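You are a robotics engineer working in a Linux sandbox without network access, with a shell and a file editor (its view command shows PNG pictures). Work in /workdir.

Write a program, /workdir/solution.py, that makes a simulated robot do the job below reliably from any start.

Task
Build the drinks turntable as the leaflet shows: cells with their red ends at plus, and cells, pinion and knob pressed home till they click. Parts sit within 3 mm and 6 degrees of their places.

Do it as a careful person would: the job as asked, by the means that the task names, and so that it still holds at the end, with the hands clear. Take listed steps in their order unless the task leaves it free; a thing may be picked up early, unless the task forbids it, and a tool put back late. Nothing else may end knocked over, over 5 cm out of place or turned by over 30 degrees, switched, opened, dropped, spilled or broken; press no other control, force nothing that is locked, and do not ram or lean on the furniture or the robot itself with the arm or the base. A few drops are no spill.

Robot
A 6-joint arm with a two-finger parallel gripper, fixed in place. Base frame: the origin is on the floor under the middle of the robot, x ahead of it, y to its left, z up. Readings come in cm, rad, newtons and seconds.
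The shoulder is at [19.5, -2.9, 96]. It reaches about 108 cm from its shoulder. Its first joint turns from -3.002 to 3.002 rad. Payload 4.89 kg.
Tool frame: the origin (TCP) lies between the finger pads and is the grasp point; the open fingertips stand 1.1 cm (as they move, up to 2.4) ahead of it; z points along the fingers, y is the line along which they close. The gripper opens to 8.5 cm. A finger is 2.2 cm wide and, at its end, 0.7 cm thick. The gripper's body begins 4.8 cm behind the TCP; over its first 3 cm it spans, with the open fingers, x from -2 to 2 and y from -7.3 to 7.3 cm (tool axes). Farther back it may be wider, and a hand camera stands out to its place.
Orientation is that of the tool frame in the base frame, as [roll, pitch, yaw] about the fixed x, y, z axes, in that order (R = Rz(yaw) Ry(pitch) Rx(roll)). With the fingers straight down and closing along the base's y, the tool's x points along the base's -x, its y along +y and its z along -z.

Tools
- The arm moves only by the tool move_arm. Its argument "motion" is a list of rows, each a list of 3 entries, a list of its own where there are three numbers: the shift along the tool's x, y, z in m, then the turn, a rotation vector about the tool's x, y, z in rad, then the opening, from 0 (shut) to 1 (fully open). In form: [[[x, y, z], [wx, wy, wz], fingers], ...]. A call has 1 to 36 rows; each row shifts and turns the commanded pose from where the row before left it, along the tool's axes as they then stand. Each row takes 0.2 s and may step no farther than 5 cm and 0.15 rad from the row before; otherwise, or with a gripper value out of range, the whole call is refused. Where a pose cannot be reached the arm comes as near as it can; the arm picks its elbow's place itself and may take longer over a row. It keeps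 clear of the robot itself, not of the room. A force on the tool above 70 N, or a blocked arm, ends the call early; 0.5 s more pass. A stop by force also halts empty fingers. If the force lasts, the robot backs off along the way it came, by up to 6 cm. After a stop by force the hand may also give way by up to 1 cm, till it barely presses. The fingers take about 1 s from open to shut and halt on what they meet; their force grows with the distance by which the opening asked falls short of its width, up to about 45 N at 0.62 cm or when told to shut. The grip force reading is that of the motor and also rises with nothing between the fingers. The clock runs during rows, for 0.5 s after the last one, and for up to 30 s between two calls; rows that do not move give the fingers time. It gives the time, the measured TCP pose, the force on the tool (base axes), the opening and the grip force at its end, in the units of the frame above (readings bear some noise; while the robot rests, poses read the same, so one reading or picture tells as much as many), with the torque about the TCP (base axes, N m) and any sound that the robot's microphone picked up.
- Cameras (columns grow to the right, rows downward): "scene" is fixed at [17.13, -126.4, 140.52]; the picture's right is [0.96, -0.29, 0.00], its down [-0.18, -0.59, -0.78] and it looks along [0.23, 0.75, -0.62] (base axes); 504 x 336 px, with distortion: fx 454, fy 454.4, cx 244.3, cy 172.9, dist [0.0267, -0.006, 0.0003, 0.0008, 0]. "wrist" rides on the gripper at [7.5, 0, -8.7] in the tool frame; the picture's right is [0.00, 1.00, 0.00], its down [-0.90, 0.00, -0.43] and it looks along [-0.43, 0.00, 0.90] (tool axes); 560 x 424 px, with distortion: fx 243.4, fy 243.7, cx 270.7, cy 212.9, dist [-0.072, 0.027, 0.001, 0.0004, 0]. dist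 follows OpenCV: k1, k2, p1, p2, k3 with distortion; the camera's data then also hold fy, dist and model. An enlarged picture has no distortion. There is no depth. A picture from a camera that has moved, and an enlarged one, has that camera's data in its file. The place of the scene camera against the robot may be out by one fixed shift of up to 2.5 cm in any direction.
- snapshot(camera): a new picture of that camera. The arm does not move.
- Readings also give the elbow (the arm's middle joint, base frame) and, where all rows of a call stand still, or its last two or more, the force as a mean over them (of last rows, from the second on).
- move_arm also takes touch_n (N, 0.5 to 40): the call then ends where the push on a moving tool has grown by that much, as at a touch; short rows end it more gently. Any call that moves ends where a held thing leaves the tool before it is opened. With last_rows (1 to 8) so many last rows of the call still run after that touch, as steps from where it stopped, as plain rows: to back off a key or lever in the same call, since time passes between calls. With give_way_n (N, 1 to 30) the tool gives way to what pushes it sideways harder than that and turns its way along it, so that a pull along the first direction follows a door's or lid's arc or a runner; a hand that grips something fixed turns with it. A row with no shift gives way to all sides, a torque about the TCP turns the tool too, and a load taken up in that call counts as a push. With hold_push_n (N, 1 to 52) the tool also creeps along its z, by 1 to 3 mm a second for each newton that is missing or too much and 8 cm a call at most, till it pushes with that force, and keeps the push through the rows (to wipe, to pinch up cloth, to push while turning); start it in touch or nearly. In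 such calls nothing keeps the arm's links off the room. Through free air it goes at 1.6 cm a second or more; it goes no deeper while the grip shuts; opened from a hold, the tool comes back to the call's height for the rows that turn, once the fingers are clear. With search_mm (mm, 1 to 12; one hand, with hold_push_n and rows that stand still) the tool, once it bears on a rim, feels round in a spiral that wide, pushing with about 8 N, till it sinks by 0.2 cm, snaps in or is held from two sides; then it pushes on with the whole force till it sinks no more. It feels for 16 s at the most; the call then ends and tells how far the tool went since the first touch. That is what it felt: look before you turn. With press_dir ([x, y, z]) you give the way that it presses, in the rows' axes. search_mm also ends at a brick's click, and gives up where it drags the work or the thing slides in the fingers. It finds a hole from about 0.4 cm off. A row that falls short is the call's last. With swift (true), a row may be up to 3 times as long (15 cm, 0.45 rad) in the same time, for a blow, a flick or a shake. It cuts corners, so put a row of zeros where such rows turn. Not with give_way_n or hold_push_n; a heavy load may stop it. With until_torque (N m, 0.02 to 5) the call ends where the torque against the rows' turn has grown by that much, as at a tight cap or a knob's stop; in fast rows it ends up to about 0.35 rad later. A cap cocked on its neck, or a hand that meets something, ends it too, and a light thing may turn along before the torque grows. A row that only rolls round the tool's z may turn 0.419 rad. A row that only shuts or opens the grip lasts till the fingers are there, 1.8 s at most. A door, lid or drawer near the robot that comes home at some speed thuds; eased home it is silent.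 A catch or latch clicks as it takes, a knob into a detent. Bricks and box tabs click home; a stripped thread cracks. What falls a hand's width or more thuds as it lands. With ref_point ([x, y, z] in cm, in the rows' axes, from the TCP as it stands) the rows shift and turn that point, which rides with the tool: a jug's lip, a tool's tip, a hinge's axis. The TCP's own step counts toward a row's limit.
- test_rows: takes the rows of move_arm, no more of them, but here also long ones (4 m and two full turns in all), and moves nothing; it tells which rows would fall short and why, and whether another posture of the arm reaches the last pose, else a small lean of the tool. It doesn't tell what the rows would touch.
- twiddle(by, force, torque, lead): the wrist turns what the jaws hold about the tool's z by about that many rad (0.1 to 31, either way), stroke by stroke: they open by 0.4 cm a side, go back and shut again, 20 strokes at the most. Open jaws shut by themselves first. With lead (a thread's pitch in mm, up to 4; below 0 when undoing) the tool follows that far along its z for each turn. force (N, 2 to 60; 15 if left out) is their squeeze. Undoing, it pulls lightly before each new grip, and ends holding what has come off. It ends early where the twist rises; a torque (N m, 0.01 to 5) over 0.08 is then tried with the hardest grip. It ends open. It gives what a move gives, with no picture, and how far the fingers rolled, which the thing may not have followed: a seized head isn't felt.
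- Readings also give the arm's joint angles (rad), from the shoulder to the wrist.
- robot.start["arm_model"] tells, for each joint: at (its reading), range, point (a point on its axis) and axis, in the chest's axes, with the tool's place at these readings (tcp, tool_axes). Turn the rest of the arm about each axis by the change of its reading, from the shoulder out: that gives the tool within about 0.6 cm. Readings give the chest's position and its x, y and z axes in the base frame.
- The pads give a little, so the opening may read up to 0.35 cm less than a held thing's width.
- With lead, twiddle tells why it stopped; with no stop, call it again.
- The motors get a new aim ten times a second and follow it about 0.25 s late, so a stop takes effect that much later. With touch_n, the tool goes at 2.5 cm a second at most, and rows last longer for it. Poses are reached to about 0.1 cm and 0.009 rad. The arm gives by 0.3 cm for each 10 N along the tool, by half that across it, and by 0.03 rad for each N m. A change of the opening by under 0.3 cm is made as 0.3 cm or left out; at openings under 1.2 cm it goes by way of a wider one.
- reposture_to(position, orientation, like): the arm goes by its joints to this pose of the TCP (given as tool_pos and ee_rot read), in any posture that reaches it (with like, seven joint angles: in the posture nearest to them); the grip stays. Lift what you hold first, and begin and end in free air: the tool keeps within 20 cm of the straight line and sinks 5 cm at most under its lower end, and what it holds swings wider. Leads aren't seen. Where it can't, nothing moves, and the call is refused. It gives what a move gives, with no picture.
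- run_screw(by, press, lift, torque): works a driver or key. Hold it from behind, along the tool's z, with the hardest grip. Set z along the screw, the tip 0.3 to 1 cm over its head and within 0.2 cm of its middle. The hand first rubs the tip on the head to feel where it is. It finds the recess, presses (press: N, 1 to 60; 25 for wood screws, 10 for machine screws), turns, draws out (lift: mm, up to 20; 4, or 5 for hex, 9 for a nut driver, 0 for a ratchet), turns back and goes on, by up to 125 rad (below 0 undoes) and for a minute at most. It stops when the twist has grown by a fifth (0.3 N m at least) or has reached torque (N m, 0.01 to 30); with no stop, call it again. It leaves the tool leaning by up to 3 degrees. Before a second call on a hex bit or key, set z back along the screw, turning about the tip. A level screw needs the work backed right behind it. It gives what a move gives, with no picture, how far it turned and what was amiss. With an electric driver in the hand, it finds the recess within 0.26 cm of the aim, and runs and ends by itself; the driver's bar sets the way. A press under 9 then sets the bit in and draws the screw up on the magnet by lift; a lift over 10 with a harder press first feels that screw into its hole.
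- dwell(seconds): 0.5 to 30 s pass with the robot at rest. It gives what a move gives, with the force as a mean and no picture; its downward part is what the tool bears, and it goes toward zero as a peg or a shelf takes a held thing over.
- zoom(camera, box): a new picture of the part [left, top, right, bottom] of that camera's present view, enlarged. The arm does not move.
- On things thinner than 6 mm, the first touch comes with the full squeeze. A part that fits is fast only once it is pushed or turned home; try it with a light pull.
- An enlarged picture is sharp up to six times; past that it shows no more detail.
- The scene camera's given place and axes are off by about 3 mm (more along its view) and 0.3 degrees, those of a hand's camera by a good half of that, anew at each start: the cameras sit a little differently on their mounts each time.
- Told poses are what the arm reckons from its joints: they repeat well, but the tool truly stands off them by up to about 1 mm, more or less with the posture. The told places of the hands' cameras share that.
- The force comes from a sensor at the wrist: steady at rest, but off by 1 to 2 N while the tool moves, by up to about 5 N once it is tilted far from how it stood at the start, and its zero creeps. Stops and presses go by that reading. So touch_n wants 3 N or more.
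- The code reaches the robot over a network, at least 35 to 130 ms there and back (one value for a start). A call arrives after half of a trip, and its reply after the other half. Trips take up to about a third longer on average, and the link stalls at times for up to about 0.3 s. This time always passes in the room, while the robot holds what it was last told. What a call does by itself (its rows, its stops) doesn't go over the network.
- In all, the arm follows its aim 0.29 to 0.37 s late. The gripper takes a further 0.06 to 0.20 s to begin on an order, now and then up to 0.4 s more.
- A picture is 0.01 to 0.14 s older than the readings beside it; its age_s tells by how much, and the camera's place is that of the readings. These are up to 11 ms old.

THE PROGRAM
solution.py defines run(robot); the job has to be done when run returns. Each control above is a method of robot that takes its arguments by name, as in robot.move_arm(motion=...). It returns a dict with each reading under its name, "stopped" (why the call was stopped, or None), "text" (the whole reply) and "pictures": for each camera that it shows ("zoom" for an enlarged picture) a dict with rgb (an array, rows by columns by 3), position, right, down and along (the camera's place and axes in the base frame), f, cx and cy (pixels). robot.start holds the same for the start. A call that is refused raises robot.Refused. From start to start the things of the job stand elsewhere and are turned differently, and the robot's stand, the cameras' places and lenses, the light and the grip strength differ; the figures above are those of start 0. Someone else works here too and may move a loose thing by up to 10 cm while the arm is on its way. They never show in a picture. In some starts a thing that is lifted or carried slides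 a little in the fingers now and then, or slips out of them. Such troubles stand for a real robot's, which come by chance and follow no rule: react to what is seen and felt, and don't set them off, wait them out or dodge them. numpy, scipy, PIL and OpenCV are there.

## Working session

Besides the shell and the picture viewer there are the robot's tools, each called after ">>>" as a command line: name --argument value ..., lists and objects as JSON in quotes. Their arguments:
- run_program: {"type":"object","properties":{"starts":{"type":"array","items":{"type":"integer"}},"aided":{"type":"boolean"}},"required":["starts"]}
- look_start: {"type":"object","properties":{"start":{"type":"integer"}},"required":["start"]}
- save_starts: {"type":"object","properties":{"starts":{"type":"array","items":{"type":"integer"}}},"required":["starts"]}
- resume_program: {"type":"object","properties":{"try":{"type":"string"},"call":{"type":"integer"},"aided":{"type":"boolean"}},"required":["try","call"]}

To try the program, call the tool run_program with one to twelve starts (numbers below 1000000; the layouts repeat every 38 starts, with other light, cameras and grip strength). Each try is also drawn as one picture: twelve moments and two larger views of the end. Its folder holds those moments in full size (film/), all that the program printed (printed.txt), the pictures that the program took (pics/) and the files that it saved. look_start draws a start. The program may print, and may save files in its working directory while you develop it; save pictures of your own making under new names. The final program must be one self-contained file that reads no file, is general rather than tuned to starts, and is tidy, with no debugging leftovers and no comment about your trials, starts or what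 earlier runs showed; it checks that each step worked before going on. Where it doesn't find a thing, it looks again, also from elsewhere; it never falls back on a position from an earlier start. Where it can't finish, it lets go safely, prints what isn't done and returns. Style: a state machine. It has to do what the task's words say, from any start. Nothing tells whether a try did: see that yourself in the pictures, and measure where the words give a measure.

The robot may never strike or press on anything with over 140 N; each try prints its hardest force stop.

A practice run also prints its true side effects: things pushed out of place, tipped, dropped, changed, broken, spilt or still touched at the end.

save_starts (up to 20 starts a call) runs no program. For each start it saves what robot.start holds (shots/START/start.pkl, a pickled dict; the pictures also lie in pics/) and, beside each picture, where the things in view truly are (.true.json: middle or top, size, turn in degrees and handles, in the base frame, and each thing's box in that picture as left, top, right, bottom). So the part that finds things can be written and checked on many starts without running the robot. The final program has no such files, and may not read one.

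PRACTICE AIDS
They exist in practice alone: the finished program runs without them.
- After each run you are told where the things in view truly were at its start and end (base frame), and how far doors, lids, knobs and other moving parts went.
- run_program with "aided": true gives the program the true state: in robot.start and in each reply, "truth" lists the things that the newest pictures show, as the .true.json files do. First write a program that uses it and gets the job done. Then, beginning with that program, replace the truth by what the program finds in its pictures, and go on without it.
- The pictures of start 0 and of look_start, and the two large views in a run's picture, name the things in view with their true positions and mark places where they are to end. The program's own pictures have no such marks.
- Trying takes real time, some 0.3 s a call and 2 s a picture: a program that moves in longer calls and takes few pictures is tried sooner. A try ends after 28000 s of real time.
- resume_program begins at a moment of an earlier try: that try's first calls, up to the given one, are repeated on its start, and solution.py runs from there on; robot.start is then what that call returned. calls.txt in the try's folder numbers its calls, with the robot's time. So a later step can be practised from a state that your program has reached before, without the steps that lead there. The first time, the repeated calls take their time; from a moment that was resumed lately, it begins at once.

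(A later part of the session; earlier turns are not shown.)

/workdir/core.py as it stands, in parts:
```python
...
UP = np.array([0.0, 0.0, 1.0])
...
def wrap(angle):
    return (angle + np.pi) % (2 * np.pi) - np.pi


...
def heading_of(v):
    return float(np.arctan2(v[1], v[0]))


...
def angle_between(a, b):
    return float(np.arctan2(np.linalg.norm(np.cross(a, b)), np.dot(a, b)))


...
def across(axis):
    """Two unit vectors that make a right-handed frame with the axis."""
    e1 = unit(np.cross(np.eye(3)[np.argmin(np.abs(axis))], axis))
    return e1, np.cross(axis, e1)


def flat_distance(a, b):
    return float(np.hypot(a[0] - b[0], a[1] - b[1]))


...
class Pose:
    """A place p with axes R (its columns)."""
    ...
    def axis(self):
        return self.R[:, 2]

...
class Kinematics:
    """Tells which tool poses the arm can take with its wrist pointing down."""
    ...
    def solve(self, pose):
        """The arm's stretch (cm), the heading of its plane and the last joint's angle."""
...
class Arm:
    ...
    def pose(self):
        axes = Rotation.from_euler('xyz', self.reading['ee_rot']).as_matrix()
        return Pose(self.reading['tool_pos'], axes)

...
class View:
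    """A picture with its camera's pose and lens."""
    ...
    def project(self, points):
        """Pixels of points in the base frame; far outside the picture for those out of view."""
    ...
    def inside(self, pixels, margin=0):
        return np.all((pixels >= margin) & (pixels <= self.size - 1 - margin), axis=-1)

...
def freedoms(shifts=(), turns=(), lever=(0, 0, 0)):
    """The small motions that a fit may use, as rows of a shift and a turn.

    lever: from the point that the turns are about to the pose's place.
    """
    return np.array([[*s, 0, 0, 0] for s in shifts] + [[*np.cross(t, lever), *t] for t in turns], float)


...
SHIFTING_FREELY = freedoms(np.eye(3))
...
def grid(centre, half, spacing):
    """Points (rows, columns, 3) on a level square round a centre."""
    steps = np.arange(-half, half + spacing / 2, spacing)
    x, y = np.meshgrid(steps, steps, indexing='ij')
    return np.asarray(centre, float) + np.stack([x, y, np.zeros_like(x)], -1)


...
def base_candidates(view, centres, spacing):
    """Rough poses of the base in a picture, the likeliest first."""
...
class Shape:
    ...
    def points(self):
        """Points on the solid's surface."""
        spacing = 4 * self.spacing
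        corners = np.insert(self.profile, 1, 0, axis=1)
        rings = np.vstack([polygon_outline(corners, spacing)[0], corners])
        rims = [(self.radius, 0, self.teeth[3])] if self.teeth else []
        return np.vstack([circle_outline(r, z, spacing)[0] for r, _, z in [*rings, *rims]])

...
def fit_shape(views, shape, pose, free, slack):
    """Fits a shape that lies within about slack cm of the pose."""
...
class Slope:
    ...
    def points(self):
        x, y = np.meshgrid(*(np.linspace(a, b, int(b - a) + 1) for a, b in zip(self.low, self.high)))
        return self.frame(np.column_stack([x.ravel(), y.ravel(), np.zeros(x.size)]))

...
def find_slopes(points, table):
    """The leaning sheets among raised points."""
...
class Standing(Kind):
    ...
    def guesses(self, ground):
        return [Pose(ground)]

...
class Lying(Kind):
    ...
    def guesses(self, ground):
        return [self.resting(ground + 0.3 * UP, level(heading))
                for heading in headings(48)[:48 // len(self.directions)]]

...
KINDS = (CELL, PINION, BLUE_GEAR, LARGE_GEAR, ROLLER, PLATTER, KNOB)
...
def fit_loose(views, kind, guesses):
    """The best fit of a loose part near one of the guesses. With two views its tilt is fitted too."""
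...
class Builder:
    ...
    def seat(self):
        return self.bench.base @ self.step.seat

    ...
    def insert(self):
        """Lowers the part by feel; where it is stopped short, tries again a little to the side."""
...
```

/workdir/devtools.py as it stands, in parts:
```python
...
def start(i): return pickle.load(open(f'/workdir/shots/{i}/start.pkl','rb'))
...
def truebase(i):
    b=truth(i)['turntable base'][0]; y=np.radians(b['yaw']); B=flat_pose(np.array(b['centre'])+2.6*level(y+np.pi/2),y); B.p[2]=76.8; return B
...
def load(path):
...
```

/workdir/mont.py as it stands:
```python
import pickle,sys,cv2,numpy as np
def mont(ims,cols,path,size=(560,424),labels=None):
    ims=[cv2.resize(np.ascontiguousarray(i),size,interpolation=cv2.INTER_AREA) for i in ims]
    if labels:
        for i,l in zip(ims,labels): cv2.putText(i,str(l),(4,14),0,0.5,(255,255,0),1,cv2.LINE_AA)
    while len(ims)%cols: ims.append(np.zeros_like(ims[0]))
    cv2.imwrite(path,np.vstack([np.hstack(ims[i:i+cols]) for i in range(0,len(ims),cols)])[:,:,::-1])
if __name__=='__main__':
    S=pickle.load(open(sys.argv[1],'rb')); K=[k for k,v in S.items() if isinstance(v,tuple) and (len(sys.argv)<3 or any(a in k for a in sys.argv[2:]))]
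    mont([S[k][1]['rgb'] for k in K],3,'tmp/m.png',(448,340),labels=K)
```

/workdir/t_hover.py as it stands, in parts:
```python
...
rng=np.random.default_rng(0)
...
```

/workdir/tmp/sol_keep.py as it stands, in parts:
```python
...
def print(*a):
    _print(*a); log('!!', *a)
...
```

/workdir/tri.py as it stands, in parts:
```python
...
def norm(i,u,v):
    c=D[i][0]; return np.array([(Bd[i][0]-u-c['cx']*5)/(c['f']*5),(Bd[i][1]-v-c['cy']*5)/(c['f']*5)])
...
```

View /workdir/tmp/a.png

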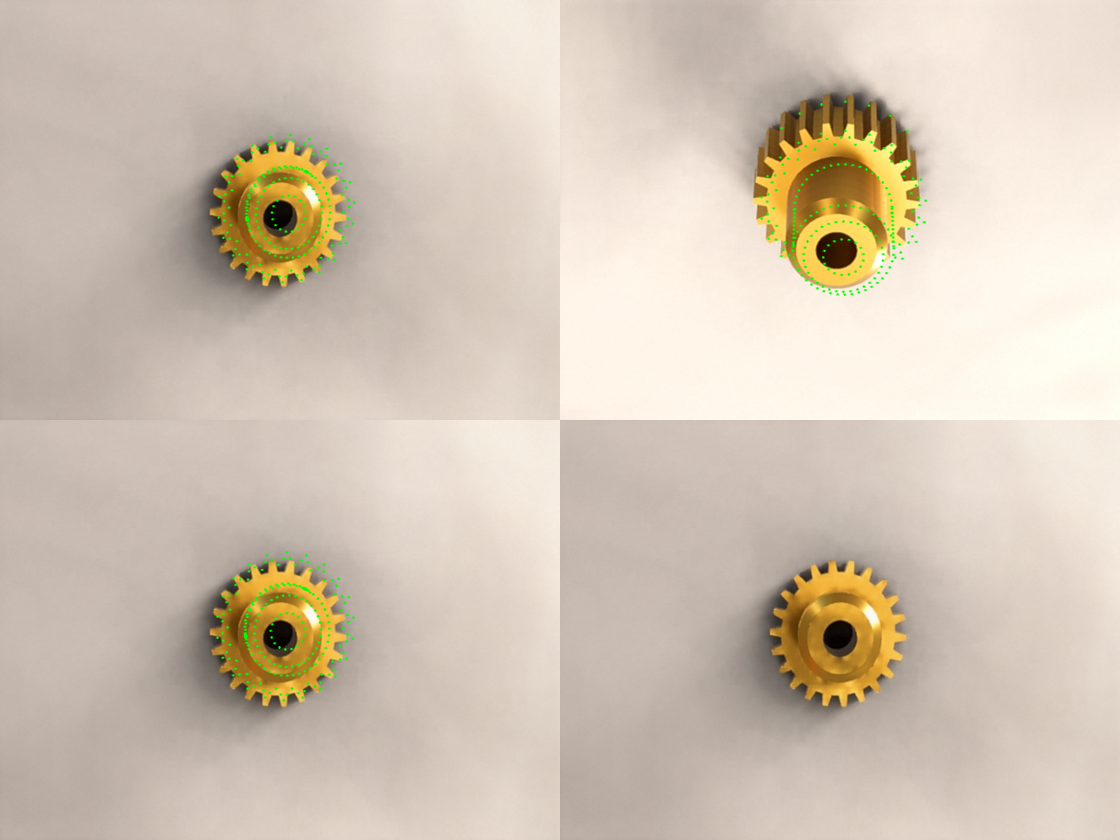

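```bash
cd /workdir && ls runs | tr '\n' ' '; nproc; cat t_hover.py; cat > t_ident.py <<'E'
import sys,glob,time; sys.path.insert(0,'/workdir')
import core; core.log=core.keep=lambda *a:None
from devtools import *
from multiprocessing import Pool
KN={k.name:k for k in KINDS}
def one(d):
    out=[]; rng=np.random.default_rng(1)
    for n,k in enumerate(load(d+'/save.pkl')):
        if k[0]!='identify' or len(k[2])!=1: continue
        kind=KN[k[1]]; views,pose,ground=k[2:]
        for t in range(3):
            g=ground+np.r_[rng.uniform(-.5,.5,2),0]
            t0=time.time(); f=fit_loose(views,kind,kind.guesses(g))
            out.append((d,n,k[1],f.support,time.time()-t0))
    return out
if __name__=='__main__':
    cv2.setNumThreads(1)
    with Pool(8) as p: R=sum(p.map(one,sorted(glob.glob('runs/02[34]_*'))),[])
    for name in KN:
        s=np.array([r[3] for r in R if r[2]==name]); print(name,len(s),np.quantile(s,[0,.02,.1,.5]).round(2),np.mean([r[4] for r in R if r[2]==name]).round(2))
    for r in R:
        if r[3]<.7: print(r)
E
OMP_NUM_THREADS=1 python3 t_ident.py
```

```text
002_start1 004_start0 005_start0 006_start0 007_start0 008_start0 009_start0 010_start0 010_start17 010_start6 011_start0 012_start0 013_start0 014_start0 015_start0 016_start0 017_start18 017_start2 017_start27 017_start33 017_start4 017_start6 017_start7 017_start9 018_start0 019_start0 020_start17 020_start2 020_start4 020_start6 020_start7 020_start9 021_start7 022_start1 022_start10 022_start11 022_start12 022_start13 022_start14 022_start15 022_start3 022_start5 022_start8 023_start13 023_start14 023_start6 023_start7 024_start16 024_start18 024_start19 024_start20 024_start21 024_start22 024_start23 024_start24 024_start25 024_start26 2
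from devtools import *
import core,glob,time
core.log=lambda *a:None; core.keep=lambda *a:None
rng=np.random.default_rng(0)
KN={k.name:k for k in KINDS}; KN['brass pinion']=PINION
R={}
for d in sorted(glob.glob('runs/02[023]_start*')):
    for k in load(d+'/save.pkl'):
        if k[0]!='hover': continue
        kind=KN[k[1]]; (v0,v),pose=k[2],k[3]
        r=fit_shape([v],kind.shape,pose,SHIFTING,0.1)
        p=pose.shifted(rng.uniform(1,4)*level(rng.uniform(0,6.3)))
        f=fit_shape([v],kind.shape,p,SHIFTING,0.35)
        R.setdefault(kind.name,[]).append((r.support,np.linalg.norm(r.pose.p-pose.p),f.support))
for n,r in R.items():
    r=np.array(r); print(n,np.sort(r[:,0])[:9].round(2),np.sort(r[:,1])[-4:].round(2),'false',np.sort(r[:,2])[-5:].round(2))
cell 105 [0.68 0.7  0.75 0.83] 0.82
pinion 36 [0.93 0.93 0.94 0.97] 0.23
blue gear 33 [0.35 0.75 0.98 0.98] 0.24
large gear 33 [0.87 0.87 0.89 0.94] 0.32
roller 132 [0.78 0.79 0.8  0.86] 0.56
platter 36 [0.8  0.81 0.81 0.85] 0.44
knob 36 [0.94 0.94 0.95 0.96] 0.12
('runs/023_start6', 18, 'blue gear', 0.3474903474903475, 0.29397153854370117)
('runs/024_start22', 1, 'cell', 0.6836158192090396, 1.022007942199707)
```

```bash
cd /workdir && cat > t_seat.py <<'E'
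import sys,glob,time; sys.path.insert(0,'/workdir')
import core; core.log=core.keep=lambda *a:None
from devtools import *
from multiprocessing import Pool
KN={k.name:k for k in KINDS}
def one(d):
    out=[]
    for n,k in enumerate(load(d+'/save.pkl')):
        if k[0]!='seated': continue
        kind=KN[k[1]]; views,pose,seat=k[2:]
        if len(views)==1: continue
        a=fit_shape(views,kind.shape,seat,SHIFTING_FREELY,0.25)
        b=fit_shape(views,kind.shape,a.pose,freedoms(np.eye(3),across(seat.axis)),0.15)
        c=fit_shape(views,kind.shape,seat,freedoms(np.eye(3),across(seat.axis)),0.25)
        m=kind.shape.middle
        out.append((d,n,k[1],*[x for f in (a,b,c) for x in (f.support,np.linalg.norm(f.pose(m)-seat(m)),np.degrees(angle_between(f.pose.axis,seat.axis)))]))
    return out
if __name__=='__main__':
    cv2.setNumThreads(1)
    with Pool(2) as p: R=sum(p.map(one,sorted(glob.glob('runs/02[34]_*'))),[])
    np.set_printoptions(suppress=True,linewidth=150)
    for name in KN:
        s=np.array([r[3:] for r in R if r[2]==name])
        if len(s): print(name,len(s)); print(np.quantile(s,[0,.05,.5,.95,1],axis=0).round(2))
E
OMP_NUM_THREADS=1 python3 t_seat.py
```

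```text
cell 50
[[0.33 0.02 0.   0.34 0.01 0.12 0.35 0.01 0.14]
 [0.88 0.02 0.   0.93 0.01 0.42 0.93 0.01 0.43]
 [0.96 0.05 0.   0.96 0.05 1.01 0.96 0.05 1.03]
 [0.99 0.13 0.   0.99 0.13 2.1  0.99 0.13 2.01]
 [1.   0.35 0.   1.   0.34 2.92 1.   0.34 2.93]]
pinion 24
[[0.07 0.02 0.   0.07 0.02 0.05 0.07 0.02 0.05]
 [0.95 0.02 0.   0.95 0.02 0.06 0.95 0.02 0.06]
 [0.97 0.04 0.   0.98 0.04 0.17 0.98 0.04 0.17]
 [0.99 0.07 0.   0.99 0.07 0.35 0.99 0.07 0.35]
 [0.99 0.26 0.   0.99 0.6  3.49 0.99 0.26 4.78]]
blue gear 23
[[0.97 0.02 0.   0.97 0.02 0.03 0.97 0.02 0.03]
 [0.97 0.02 0.   0.97 0.02 0.03 0.97 0.02 0.04]
 [0.98 0.04 0.   0.98 0.04 0.14 0.98 0.04 0.14]
 [0.99 0.06 0.   0.99 0.06 0.23 0.99 0.06 0.23]
 [1.   0.08 0.   0.99 0.08 0.27 0.99 0.08 0.27]]
large gear 23
[[0.9  0.03 0.   0.9  0.03 0.02 0.9  0.03 0.02]
 [0.9  0.03 0.   0.9  0.03 0.03 0.9  0.03 0.03]
 [0.93 0.05 0.   0.93 0.05 0.15 0.93 0.05 0.15]
 [0.96 0.06 0.   0.96 0.06 0.21 0.96 0.06 0.21]
 [0.96 0.08 0.   0.96 0.08 0.22 0.96 0.08 0.22]]
roller 93
[[ 0.85  0.03  0.    0.85  0.03  0.02  0.74  0.03  0.03]
 [ 0.87  0.04  0.    0.87  0.04  0.07  0.87  0.04  0.07]
 [ 0.93  0.06  0.    0.92  0.06  0.24  0.92  0.06  0.24]
 [ 0.96  0.1   0.    0.96  0.1   0.58  0.96  0.1   0.6 ]
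 [ 0.97  0.11  0.    0.97  0.11  0.81  0.97  0.11 10.72]]
```

```bash
cd /workdir && grep -v ' gap ' runs/024_start21/log.txt | cut -c1-260 | sed -n 1,62p; echo; grep -v ' gap ' runs/024_start22/log.txt | cut -c1-260 | grep -n -E 'survey|!!|identify pinion|calibrated'
```

```text
   0.0 state FIND_BASE
   6.8 marks 1.0 116 [0.1  0.   0.16]
   6.8 state CALIBRATE
   8.7 marks 1.0 116 [-0.01  0.02 -0.01]
  11.3 marks 0.94 116 [-0.01 -0.07 -0.08]
  17.1 marks 1.0 116 [0.27 0.36 0.09]
  25.3 marks 0.98 87 [-0.36  0.08 -0.04]
  30.7 marks 1.0 116 [ 0.14 -0.35  0.05]
  30.7 calibrated [44.69 67.57 76.78] 8.5 [ 7.34  0.12 -8.51] 0.4
  30.7 state SURVEY
  52.4 survey 1 70 [('cell', 0.89), ('cell', 0.84), ('pinion', 0.46), ('blue gear', 0.91), ('large gear', 0.87), ('roller', 0.78), ('roller', 0.78), ('roller', 0.77), ('roller', 0.74), ('platter', 0.69), ('knob', 0.84)]
  52.4 state FIND_PART
  61.3 identify cell [18.5 60.2 75. ] 0.91 [18.54 60.17 74.91] 0.59 173
  64.4 !! odd cell (array([18.59, 60.16, 74.98]), array([-0.96, -0.24, -0.13])) 0.99 347
  64.4 state GRASP
  64.4 grasp 1.86 (array([18.3, 60.1, 77. ]), array([ 0.12,  0.03, -0.99]), 2.15)
  73.5 hover [18.57 60.19 74.89] 0.92 [18.57 60.18 74.89] [-0.965 -0.238 -0.11 ] 1.0
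  81.3 down False [ 0.05 -0.01 -0.06]
  82.9 grip 1.44 27.8
  85.1 state CARRY
  94.6 confirm [-0.008 -0.031  0.   ] 0.93 58
  94.6 state INSERT
  94.6 in hand [-0.077 -0.004  1.913] [-1.    -0.004  0.001] was [-0.04  -0.019  1.939] 0.83 108
 101.0 entry [ 0.02 -0.01  1.53] [ 0. -0. -1.]
 117.4 inserted -0.09 True
 120.5 state CHECK
 123.7 marks 1.0 116 [-0.01  0.03 -0.02]
 126.2 slanted [ 0.03 -0.01  0.  ] 0.96
 126.2 seated cell [0.   4.73 1.09] miss 0.05 tilt 1.0 0.96 334
 126.2 state FIND_PART
 129.4 !! cell: it is not where it was looked for
 129.4 state SURVEY
 151.6 survey 1 75 [('blue gear', 0.89), ('large gear', 0.82), ('roller', 0.83), ('roller', 0.82), ('roller', 0.8), ('roller', 0.78), ('platter', 0.73), ('knob', 0.65)]
 151.6 state FIND_PART
 151.6 !! cell: it is not where it was looked for
 151.6 state SURVEY
 178.9 survey 1 76 [('large gear', 0.82), ('pinion', 0.66), ('blue gear', 0.83), ('roller', 0.86), ('roller', 0.85), ('roller', 0.84), ('roller', 0.76), ('platter', 0.74), ('knob', 0.88), ('knob', 0.65)]
 178.9 state FIND_PART
 178.9 !! cell: it is not where it was looked for
 178.9 state SURVEY
 207.1 survey 1 80 [('large gear', 0.82), ('pinion', 0.66), ('pinion', 0.79), ('pinion', 0.77), ('pinion', 0.71), ('pinion', 0.47), ('blue gear', 0.88), ('large gear', 0.62), ('roller', 0.8), ('roller', 0.72), ('roller', 0.71), ('roller', 0.69), ('platter', 0.
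 207.1 state FIND_PART
 219.4 !! cell: it is not where it was looked for
 219.4 state SURVEY
 241.8 survey 1 80 [('pinion', 0.9), ('pinion', 0.79), ('pinion', 0.77), ('pinion', 0.49), ('blue gear', 0.92), ('large gear', 0.84), ('large gear', 0.67), ('large gear', 0.51), ('roller', 0.72), ('roller', 0.71), ('roller', 0.68), ('roller', 0.58), ('platter'
 241.8 state FIND_PART
 254.6 identify cell [41.9 72.2 77.8] 0.26 None 0.0 0
 257.5 !! odd cell None 0.0 0
 261.8 !! cell: it is not where it was looked for
 261.8 state SURVEY
 285.1 survey 1 80 [('cell', 0.93), ('pinion', 0.77), ('pinion', 0.74), ('pinion', 0.74), ('pinion', 0.47), ('blue gear', 0.92), ('large gear', 0.85), ('large gear', 0.75), ('large gear', 0.55), ('roller', 0.77), ('roller', 0.74), ('roller', 0.73), ('roller', 
 285.1 state FIND_PART
 298.9 identify cell [11.5 49.8 75. ] 0.95 [11.42 49.93 74.7 ] 0.79 169
 298.9 state GRASP
 298.9 grasp 0.25 (array([11.4, 49.9, 76.7]), array([ 0.,  0., -1.]), 2.75)
 305.2 hover [11.44 49.9  74.57] 0.95 [11.44 49.9  74.57] [-0.371  0.929  0.017] 0.95
 312.8 down False [0.05 0.04 0.08]
 314.6 grip 1.44 27.8
 316.8 state CARRY
 322.5 confirm [ 0.042 -0.023  0.   ] 0.86 58
 322.5 state INSERT
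 322.5 in hand [ 0.074 -0.008  2.073] [-0.999 -0.002 -0.034] was [-0.027 -0.035  2.12 ] 0.88 103

9:  31.0 calibrated [ 46.53 -64.53  76.88] -90.2 [ 7.56  0.19 -8.74] 0.45
11:  52.2 survey 1 74 [('cell', 0.85), ('cell', 0.85), ('pinion', 0.86), ('blue gear', 0.85), ('large gear', 0.86), ('large gear', 0.62), ('large gear', 0.46), ('roller', 0.73), ('roller', 0.71), ('roller', 0.7), ('roller', 0.69), ('platter', 0.77), ('knob', 0.92
47: 183.7 !! pinion: it is not where it was looked for
49: 205.3 survey 1 70 [('large gear', 0.62), ('large gear', 0.46), ('pinion', 0.84), ('blue gear', 0.73), ('large gear', 0.86), ('roller', 0.76), ('roller', 0.75), ('roller', 0.74), ('roller', 0.74), ('platter', 0.74), ('knob', 0.91)]
51: 214.4 !! pinion: it is not where it was looked for
53: 236.9 survey 1 74 [('large gear', 0.62), ('large gear', 0.46), ('large gear', 0.86), ('pinion', 0.76), ('blue gear', 0.72), ('roller', 0.82), ('roller', 0.78), ('roller', 0.78), ('roller', 0.75), ('platter', 0.74), ('knob', 0.81)]
55: 247.0 identify pinion [ 23.  -66.6  75.1] 0.75 [ 23.07 -66.7   74.04] 0.99 221
218: 750.2 !! The turntable is built.
```

```bash
cd /workdir && cat > tmp/v21.py <<'E'
import sys; sys.path.insert(0,'/workdir')
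import core; core.log=core.keep=lambda *a:None
from devtools import *
K=load('runs/024_start21/save.pkl')
rows=[]
for k in [k for k in K if k[0]=='survey'][:4]:
    row=[]
    for v in k[2][::2]:
        im=v.rgb.copy()
        for p,c in (([11.5,49.8,75],(0,255,0)),([21.3,55.3,75],(255,0,255))):
            u=v.project(np.array(p,float)); cv2.circle(im,(int(u[0]),int(u[1])),18,c,1)
        row.append(im)
    rows.append(np.hstack(row))
Image.fromarray(np.vstack(rows[:3])).save('tmp/a.png')
E
python3 tmp/v21.py
```

```text
(no output)
```

View /workdir/tmp/a.png

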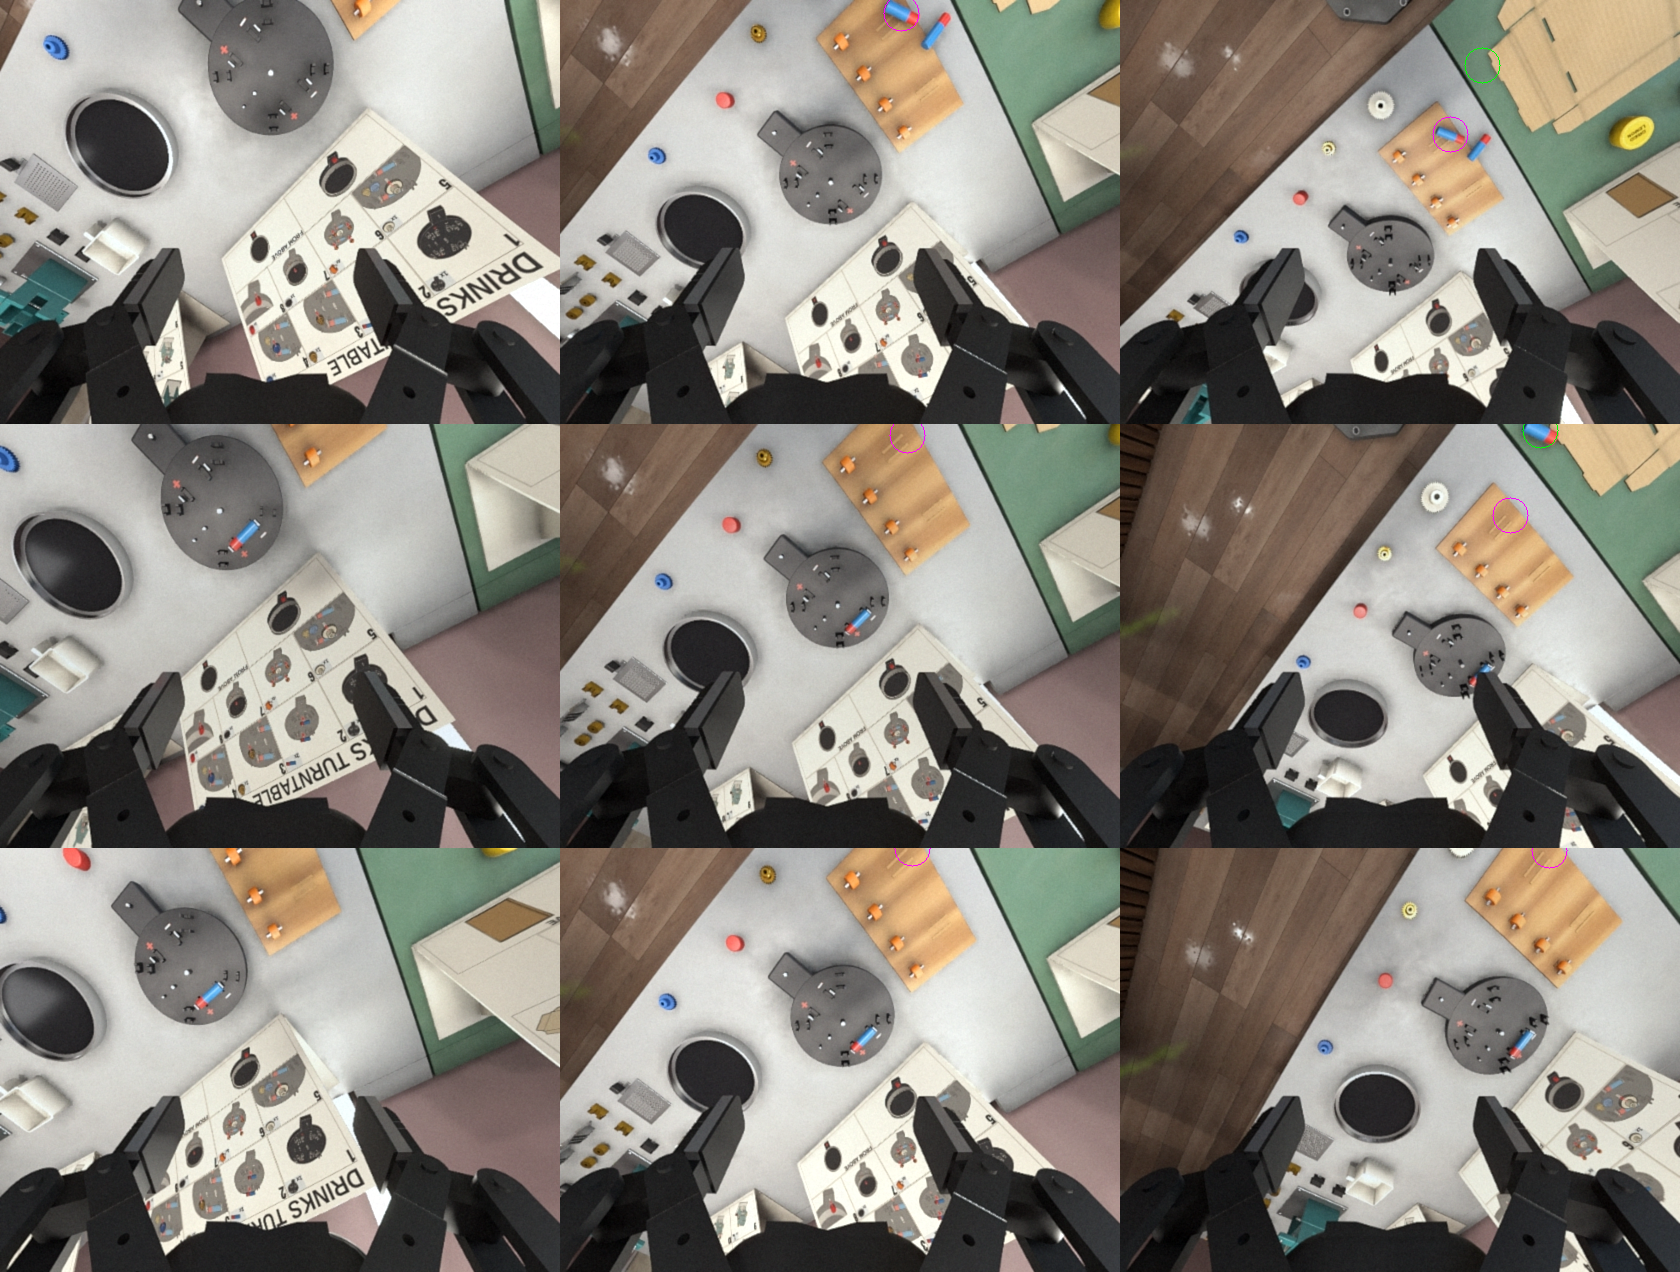

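```bash
cd /workdir && grep -n -E '^ *[0-9]+.*(snapshot|zoom)' runs/024_start22/calls.txt | awk '$0 ~ /snapshot/' | head -30; ls runs/024_start22/pics | grep wrist.png | tr '\n' ' '
```

```text
1:1 0.1 s snapshot
3:3 4.7 s snapshot
17:17 34.0 s snapshot
19:19 36.0 s snapshot
21:21 38.0 s snapshot
23:23 41.1 s snapshot
25:25 43.1 s snapshot
27:27 45.2 s snapshot
29:29 48.3 s snapshot
31:31 50.3 s snapshot
33:33 52.3 s snapshot
35:35 61.5 s snapshot
76:76 118.5 s snapshot
119:119 175.5 s snapshot
121:121 178.5 s snapshot
123:123 181.2 s snapshot
125:125 183.8 s snapshot
127:127 187.6 s snapshot
129:129 189.6 s snapshot
131:131 191.6 s snapshot
133:133 194.5 s snapshot
135:135 196.5 s snapshot
137:137 198.6 s snapshot
139:139 201.2 s snapshot
141:141 203.4 s snapshot
143:143 205.4 s snapshot
145:145 214.5 s snapshot
147:147 219.3 s snapshot
149:149 221.2 s snapshot
151:151 223.2 s snapshot
000_wrist.png 003_wrist.png 021_wrist.png 023_wrist.png 026_wrist.png 029_wrist.png 031_wrist.png 033_wrist.png 036_wrist.png 038_wrist.png 040_wrist.png 043_wrist.png 092_wrist.png 141_wrist.png 143_wrist.png 146_wrist.png 148_wrist.png 150_wrist.png 152_wrist.png 155_wrist.png 157_wrist.png 159_wrist.png 161_wrist.png 163_wrist.png 166_wrist.png 168_wrist.png 171_wrist.png 173_wrist.png 175_wrist.png 177_wrist.png 180_wrist.png 182_wrist.png 184_wrist.png 186_wrist.png 188_wrist.png 190_wrist.png 193_wrist.png 262_wrist.png 307_wrist.png 352_wrist.png 394_wrist.png 439_wrist.png 481_wrist.png 524_wrist.png 550_wrist.png 558_wrist.png 560_wrist.png 588_wrist.png 
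```

```bash
cd /workdir && python3 -c "
from PIL import Image; import numpy as np
L=[np.array(Image.open(f'runs/024_start22/pics/{n}_wrist.png').convert('RGB')) for n in (141,143,146,148,171,193)]
Image.fromarray(np.vstack([np.hstack(L[:3]),np.hstack(L[3:])])).save('tmp/a.png')"
```

```text
(no output)
```

View /workdir/tmp/a.png

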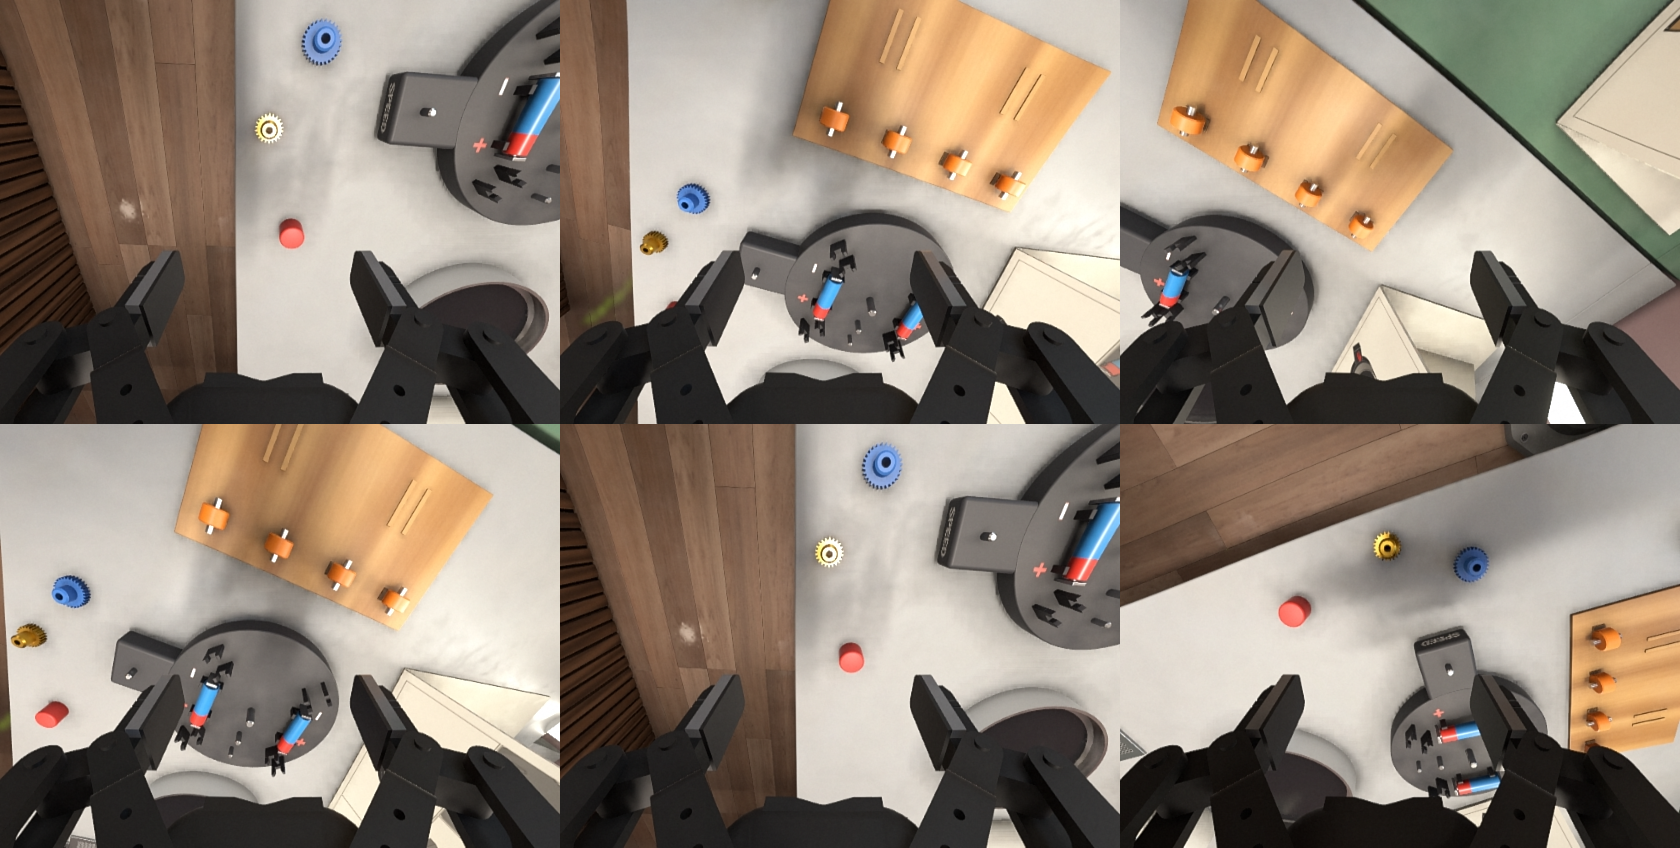

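```bash
cd /workdir && ls shots | tr '\n' ' '; cat > t_scene.py <<'E'
import sys; sys.path.insert(0,'/workdir')
import core; core.log=core.keep=lambda *a:None
from devtools import *
import os
for i in sorted(int(x) for x in os.listdir('shots')):
    s=start(i); k=Kinematics(s); B=truebase(i)
    origin=k.origin*[1,1,0]+76.8*UP
    centres=grid(origin,110,1.0).reshape(-1,3); centres=centres[np.abs(np.linalg.norm(centres-origin,axis=1)-75)<20]
    sc=View(s['pictures']['scene']); c=base_candidates(sc,centres,1.0)
    mid=heading_of(np.array(s['tool_pos'])-origin)
    print(i,'base r %.0f off %.2f'%(flat_distance(B.p,origin),wrap(heading_of(B.p-origin)-mid)),'tool r %.0f'%flat_distance(s['tool_pos'],origin),[('*' if flat_distance(p.p,B.p)<5 else '')+'%.0f/%.2f'%(flat_distance(p.p,origin),wrap(heading_of(p.p-origin)-mid)) for p in c])
E
OMP_NUM_THREADS=1 python3 t_scene.py
```

```text
0 1 10 11 12 13 14 15 16 17 18 19 2 20 21 22 23 24 25 26 27 28 29 3 30 31 32 33 34 35 36 37 4 5 6 7 8 9 0 base r 75 off 0.67 tool r 61 ['*77/0.64', '91/1.39', '94/0.44']
1 base r 80 off 0.56 tool r 56 ['*81/0.55', '76/2.85']
2 base r 71 off -0.34 tool r 42 ['*71/-0.36', '90/0.39', '88/-0.61']
3 base r 70 off 0.67 tool r 51 ['*69/0.67', '93/0.56']
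4 base r 73 off 0.42 tool r 46 ['*73/0.45', '60/0.09', '77/-0.52']
5 base r 72 off 0.13 tool r 42 ['*71/0.08', '87/1.58', '84/-0.21']
6 base r 88 off -0.57 tool r 54 ['*87/-0.56']
7 base r 86 off -0.78 tool r 55 ['*86/-0.80', '95/-0.14']
8 base r 81 off 0.73 tool r 63 ['*82/0.71', '57/-2.15', '95/0.44']
9 base r 75 off 0.10 tool r 50 ['*77/0.09', '93/-0.11']
10 base r 76 off -0.17 tool r 56 ['*76/-0.17', '91/-0.38']
11 base r 75 off -0.78 tool r 51 ['*75/-0.79']
12 base r 64 off -0.06 tool r 50 ['*64/-0.07', '84/-0.29']
13 base r 71 off -0.11 tool r 56 ['*73/-0.14']
14 base r 78 off -0.34 tool r 56 ['*78/-0.38', '74/1.93', '91/-0.64']
15 base r 69 off -0.49 tool r 52 ['*68/-0.52', '87/0.80', '83/0.69', '91/-0.69']
16 base r 75 off 0.40 tool r 59 ['*76/0.38', '77/2.20', '91/2.28']
17 base r 83 off -0.56 tool r 49 ['*83/-0.56']
18 base r 81 off 0.63 tool r 54 ['*83/0.59', '69/2.95', '71/2.64']
19 base r 76 off -0.25 tool r 44 ['*75/-0.28', '91/1.43', '86/0.47']
20 base r 80 off 0.27 tool r 41 ['*79/0.23', '77/2.06']
21 base r 78 off 0.28 tool r 48 ['*77/0.27', '69/1.57', '56/1.41', '87/-0.04']
22 base r 76 off 0.76 tool r 57 ['*77/0.74']
23 base r 79 off 0.42 tool r 50 ['*81/0.39', '94/0.19']
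24 base r 74 off 0.45 tool r 53 ['*75/0.45', '84/1.96', '91/2.01', '93/0.24']
25 base r 84 off 0.32 tool r 40 ['*85/0.32']
26 base r 79 off -0.25 tool r 41 ['*78/-0.27', '87/0.23', '95/-0.43']
27 base r 82 off -0.52 tool r 55 ['*82/-0.51']
28 base r 78 off -0.79 tool r 54 ['*79/-0.80', '93/-1.05']
29 base r 75 off 0.29 tool r 54 ['*76/0.25', '90/1.86', '55/1.43', '92/0.00']
30 base r 75 off -0.18 tool r 54 ['*76/-0.20', '93/-0.45']
31 base r 80 off -0.20 tool r 51 ['*79/-0.21', '73/0.91', '63/0.90']
32 base r 67 off -0.57 tool r 45 ['*67/-0.61', '90/1.52', '87/-0.73']
33 base r 79 off -0.33 tool r 60 ['*80/-0.35', '90/0.60']
34 base r 82 off 0.57 tool r 48 ['*82/0.55', '93/0.32']
35 base r 75 off -0.79 tool r 49 ['*75/-0.82', '93/-0.95']
36 base r 81 off -0.41 tool r 50 ['*83/-0.44', '71/1.87', '89/0.26']
37 base r 80 off -0.28 tool r 46 ['*82/-0.30']
```

```bash
cd /workdir && python3 - <<'E'
import sys; sys.path.insert(0,'/workdir')
from devtools import *
out=[]
for i in range(38):
    s=start(i); k=Kinematics(s); B=truebase(i)
    a=Pose(s['tool_pos'],Rotation.from_euler('xyz',s['ee_rot']).as_matrix())
    out.append((i,round(heading_of(B.p-k.origin),2),round(k.solve(a)[1],2),s['joint angles'][0],s['arm_model']['range'][0]))
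for o in out[::3]: print(o)
print(min(o[1] for o in out),max(o[1] for o in out))
E
grep -n -B2 -A12 '!!' runs/024_start24/log.txt | cut -c1-200 | head -60; cat t_room.py
```

```text
(0, -0.89, np.float64(-1.78), -1.78, [-2.96706, 2.96706])
(3, -0.98, np.float64(-1.92), -1.918, [-2.96706, 2.96706])
(6, -0.99, np.float64(-0.67), -0.67, [-2.96706, 2.96706])
(9, -0.05, np.float64(-0.42), -0.415, [-2.96706, 2.96706])
(12, 0.2, np.float64(-0.01), -0.014, [-2.96706, 2.96706])
(15, -0.89, np.float64(-0.66), -0.661, [-2.96706, 2.96706])
(18, -1.05, np.float64(-1.94), -1.939, [-2.96706, 2.96706])
(21, 1.05, np.float64(0.48), 0.485, [-2.96706, 2.96706])
(24, -0.95, np.float64(-1.66), -1.658, [-2.96706, 2.96706])
(27, -0.87, np.float64(-0.59), -0.593, [-2.96706, 2.96706])
(30, -0.91, np.float64(-0.98), -0.983, [-2.96706, 2.96706])
(33, -1.06, np.float64(-0.95), -0.948, [-2.96706, 2.96706])
(36, -1.02, np.float64(-0.88), -0.885, [-2.96706, 2.96706])
-1.16 1.05
39- 120.3 grasp inf None
40- 120.3 grasp inf None
41: 120.3 !! cell: there is no room or reach to take it
42- 120.3 state FIND_PART
43: 129.4 !! cell: it is not where it was looked for
44- 129.4 state SURVEY
45- 152.4 survey 1 65 [('cell', 0.91), ('pinion', 0.76), ('blue gear', 0.61), ('large gear', 0.89), ('roller', 0.79), ('roller', 0.77), ('roller', 0.76), ('roller', 0.75), ('platter', 0.76), ('knob', 
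46- 152.4 state FIND_PART
47- 165.6 identify cell [ 65.5 -37.1  75.1] 0.91 [ 65.54 -37.06  73.76] 0.76 172
48- 165.6 state GRASP
49- 165.6 grasp inf None
50- 165.6 grasp inf None
51: 165.6 !! cell: there is no room or reach to take it
52- 165.6 state FIND_PART
53: 171.8 !! cell: it is not where it was looked for
54- 171.8 state SURVEY
55- 194.7 survey 1 55 [('cell', 0.78), ('pinion', 0.77), ('blue gear', 0.64), ('large gear', 0.84), ('large gear', 0.52), ('roller', 0.82), ('roller', 0.81), ('roller', 0.8), ('roller', 0.8), ('platte
56- 194.7 state FIND_PART
57- 207.2 identify cell [ 65.5 -37.1  75.1] 0.88 [ 65.52 -37.16  73.93] 0.77 159
58- 207.2 state GRASP
59- 207.2 grasp inf None
60- 207.2 grasp inf None
61: 207.2 !! cell: there is no room or reach to take it
62- 207.2 state FIND_PART
63: 207.2 !! cell: it is not where it was looked for
64- 207.2 state SURVEY
65- 233.7 survey 1 60 [('large gear', 0.84), ('cell', 0.86), ('pinion', 0.87), ('pinion', 0.87), ('pinion', 0.85), ('blue gear', 0.82), ('large gear', 0.6), ('roller', 0.85), ('roller', 0.85), ('rolle
66- 233.7 state FIND_PART
67- 246.5 identify cell [ 65.5 -37.1  75.1] 0.91 [ 65.56 -37.15  74.43] 0.85 172
68- 246.5 state GRASP
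69- 246.5 grasp inf None
70- 246.5 grasp inf None
71: 246.5 !! cell: there is no room or reach to take it
72- 246.5 state FIND_PART
73- 253.3 identify cell [ 63.3 -37.3  75.1] 0.25 None 0.0 0
74: 258.3 !! odd cell None 0.0 0
75: 258.3 !! cell: it is not where it was looked for
76- 258.3 state SURVEY
77- 280.4 survey 1 68 [('pinion', 0.85), ('cell', 0.85), ('pinion', 0.9), ('pinion', 0.82), ('blue gear', 0.88), ('large gear', 0.85), ('large gear', 0.55), ('large gear', 0.52), ('large gear', 0.48),
78- 280.4 state FIND_PART
79- 296.7 identify cell [ 65.5 -37.1  75.1] 0.8 [ 65.53 -37.13  73.97] 0.78 170
80- 296.7 state GRASP
81- 296.7 grasp inf None
82- 296.7 grasp inf None
83: 296.7 !! cell: there is no room or reach to take it
84- 296.7 state FIND_PART
85- 302.6 identify cell [ 53.9 -57.9  77.9] 0.26 None 0.0 0
86: 305.5 !! odd cell None 0.0 0
87: 305.5 !! cell: it is not where it was looked for
88- 305.5 state SURVEY
89- 329.1 survey 1 77 [('large gear', 0.55), ('large gear', 0.48), ('cell', 0.81), ('pinion', 0.88), ('pinion', 0.8), ('pinion', 0.78), ('blue gear', 0.86), ('large gear', 0.85), ('large gear', 0.79),
90- 329.1 state FIND_PART
91- 341.6 identify cell [ 65.5 -37.1  75.1] 0.89 [ 65.54 -37.15  74.58] 0.85 157
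92- 341.6 state GRASP
93- 341.6 grasp inf None
94- 341.6 grasp inf None
95: 341.6 !! cell: there is no room or reach to take it
96- 341.6 state FIND_PART
97- 346.4 identify cell [ 53.7 -57.9  77.9] 0.28 None 0.0 0
98: 349.3 !! odd cell None 0.0 0
from devtools import *
import time
ims=[]
for i in (2,4,9,18,27,33):
    S=load(f'runs/017_start{i}/save.pkl'); B=S['B']; t0=time.time(); O=S['over']
    P=raised_points(O[1],O[2:4],74.0); SL=find_slopes(P,74.0)
    print(i,len(P),time.time()-t0)
    v=O[1]; im=v.rgb.copy()
    for s in SL:
        print('   ',s.frame.p.round(1),np.degrees(s.frame.heading).round(1),s.frame.axis[2].round(2),s.low.round(1),s.high.round(1))
        for u in v.project(s.points()[::3]):
            if v.inside(u): im[int(u[1]),int(u[0])]=(0,0,255)
    for p in P:
        z=p[2]-74; cv2.circle(im,tuple(int(x) for x in v.project(p)),2,(int(min(255,z*12)),int(max(0,255-z*12)),0),-1)
    ims.append(im)
mont(ims,3,'tmp/m.png',(620,470))
```

```bash
cd /workdir && cat > tmp/v24.py <<'E'
import sys; sys.path.insert(0,'/workdir')
import core; core.log=core.keep=lambda *a:None
from devtools import *
K=load('runs/024_start24/save.pkl')
k=[k for k in K if k[0]=='survey'][1]
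SL=find_slopes(k[3],74.0)
ims=[]
for v in k[2][:4]:
    im=v.rgb.copy()
    for s in SL:
        print(s.frame.p.round(1),np.degrees(s.frame.heading).round(1),s.frame.axis.round(2),s.low.round(1),s.high.round(1))
        for u in v.project(s.points()):
            if v.inside(u): im[int(u[1]),int(u[0])]=(0,0,255)
    for p in k[3]:
        z=p[2]-74; cv2.circle(im,tuple(int(x) for x in v.project(p)),1,(int(min(255,z*12)),int(max(0,255-z*12)),0),-1)
    ims.append(cv2.resize(im,None,fx=1.4,fy=1.4))
Image.fromarray(np.vstack([np.hstack(ims[:2]),np.hstack(ims[2:])])).save('tmp/a.png')
E
python3 tmp/v24.py; grep -A30 -i leaflet shots/24/pics/000_scene.true.json | head -50
```

```text
[ 61.8 -56.9  74. ] -89.4 [-0.86 -0.01  0.5 ] [-22.7   0. ] [29.5 33. ]
[ 61.8 -56.9  74. ] -89.4 [-0.86 -0.01  0.5 ] [-22.7   0. ] [29.5 33. ]
[ 61.8 -56.9  74. ] -89.4 [-0.86 -0.01  0.5 ] [-22.7   0. ] [29.5 33. ]
[ 61.8 -56.9  74. ] -89.4 [-0.86 -0.01  0.5 ] [-22.7   0. ] [29.5 33. ]
```

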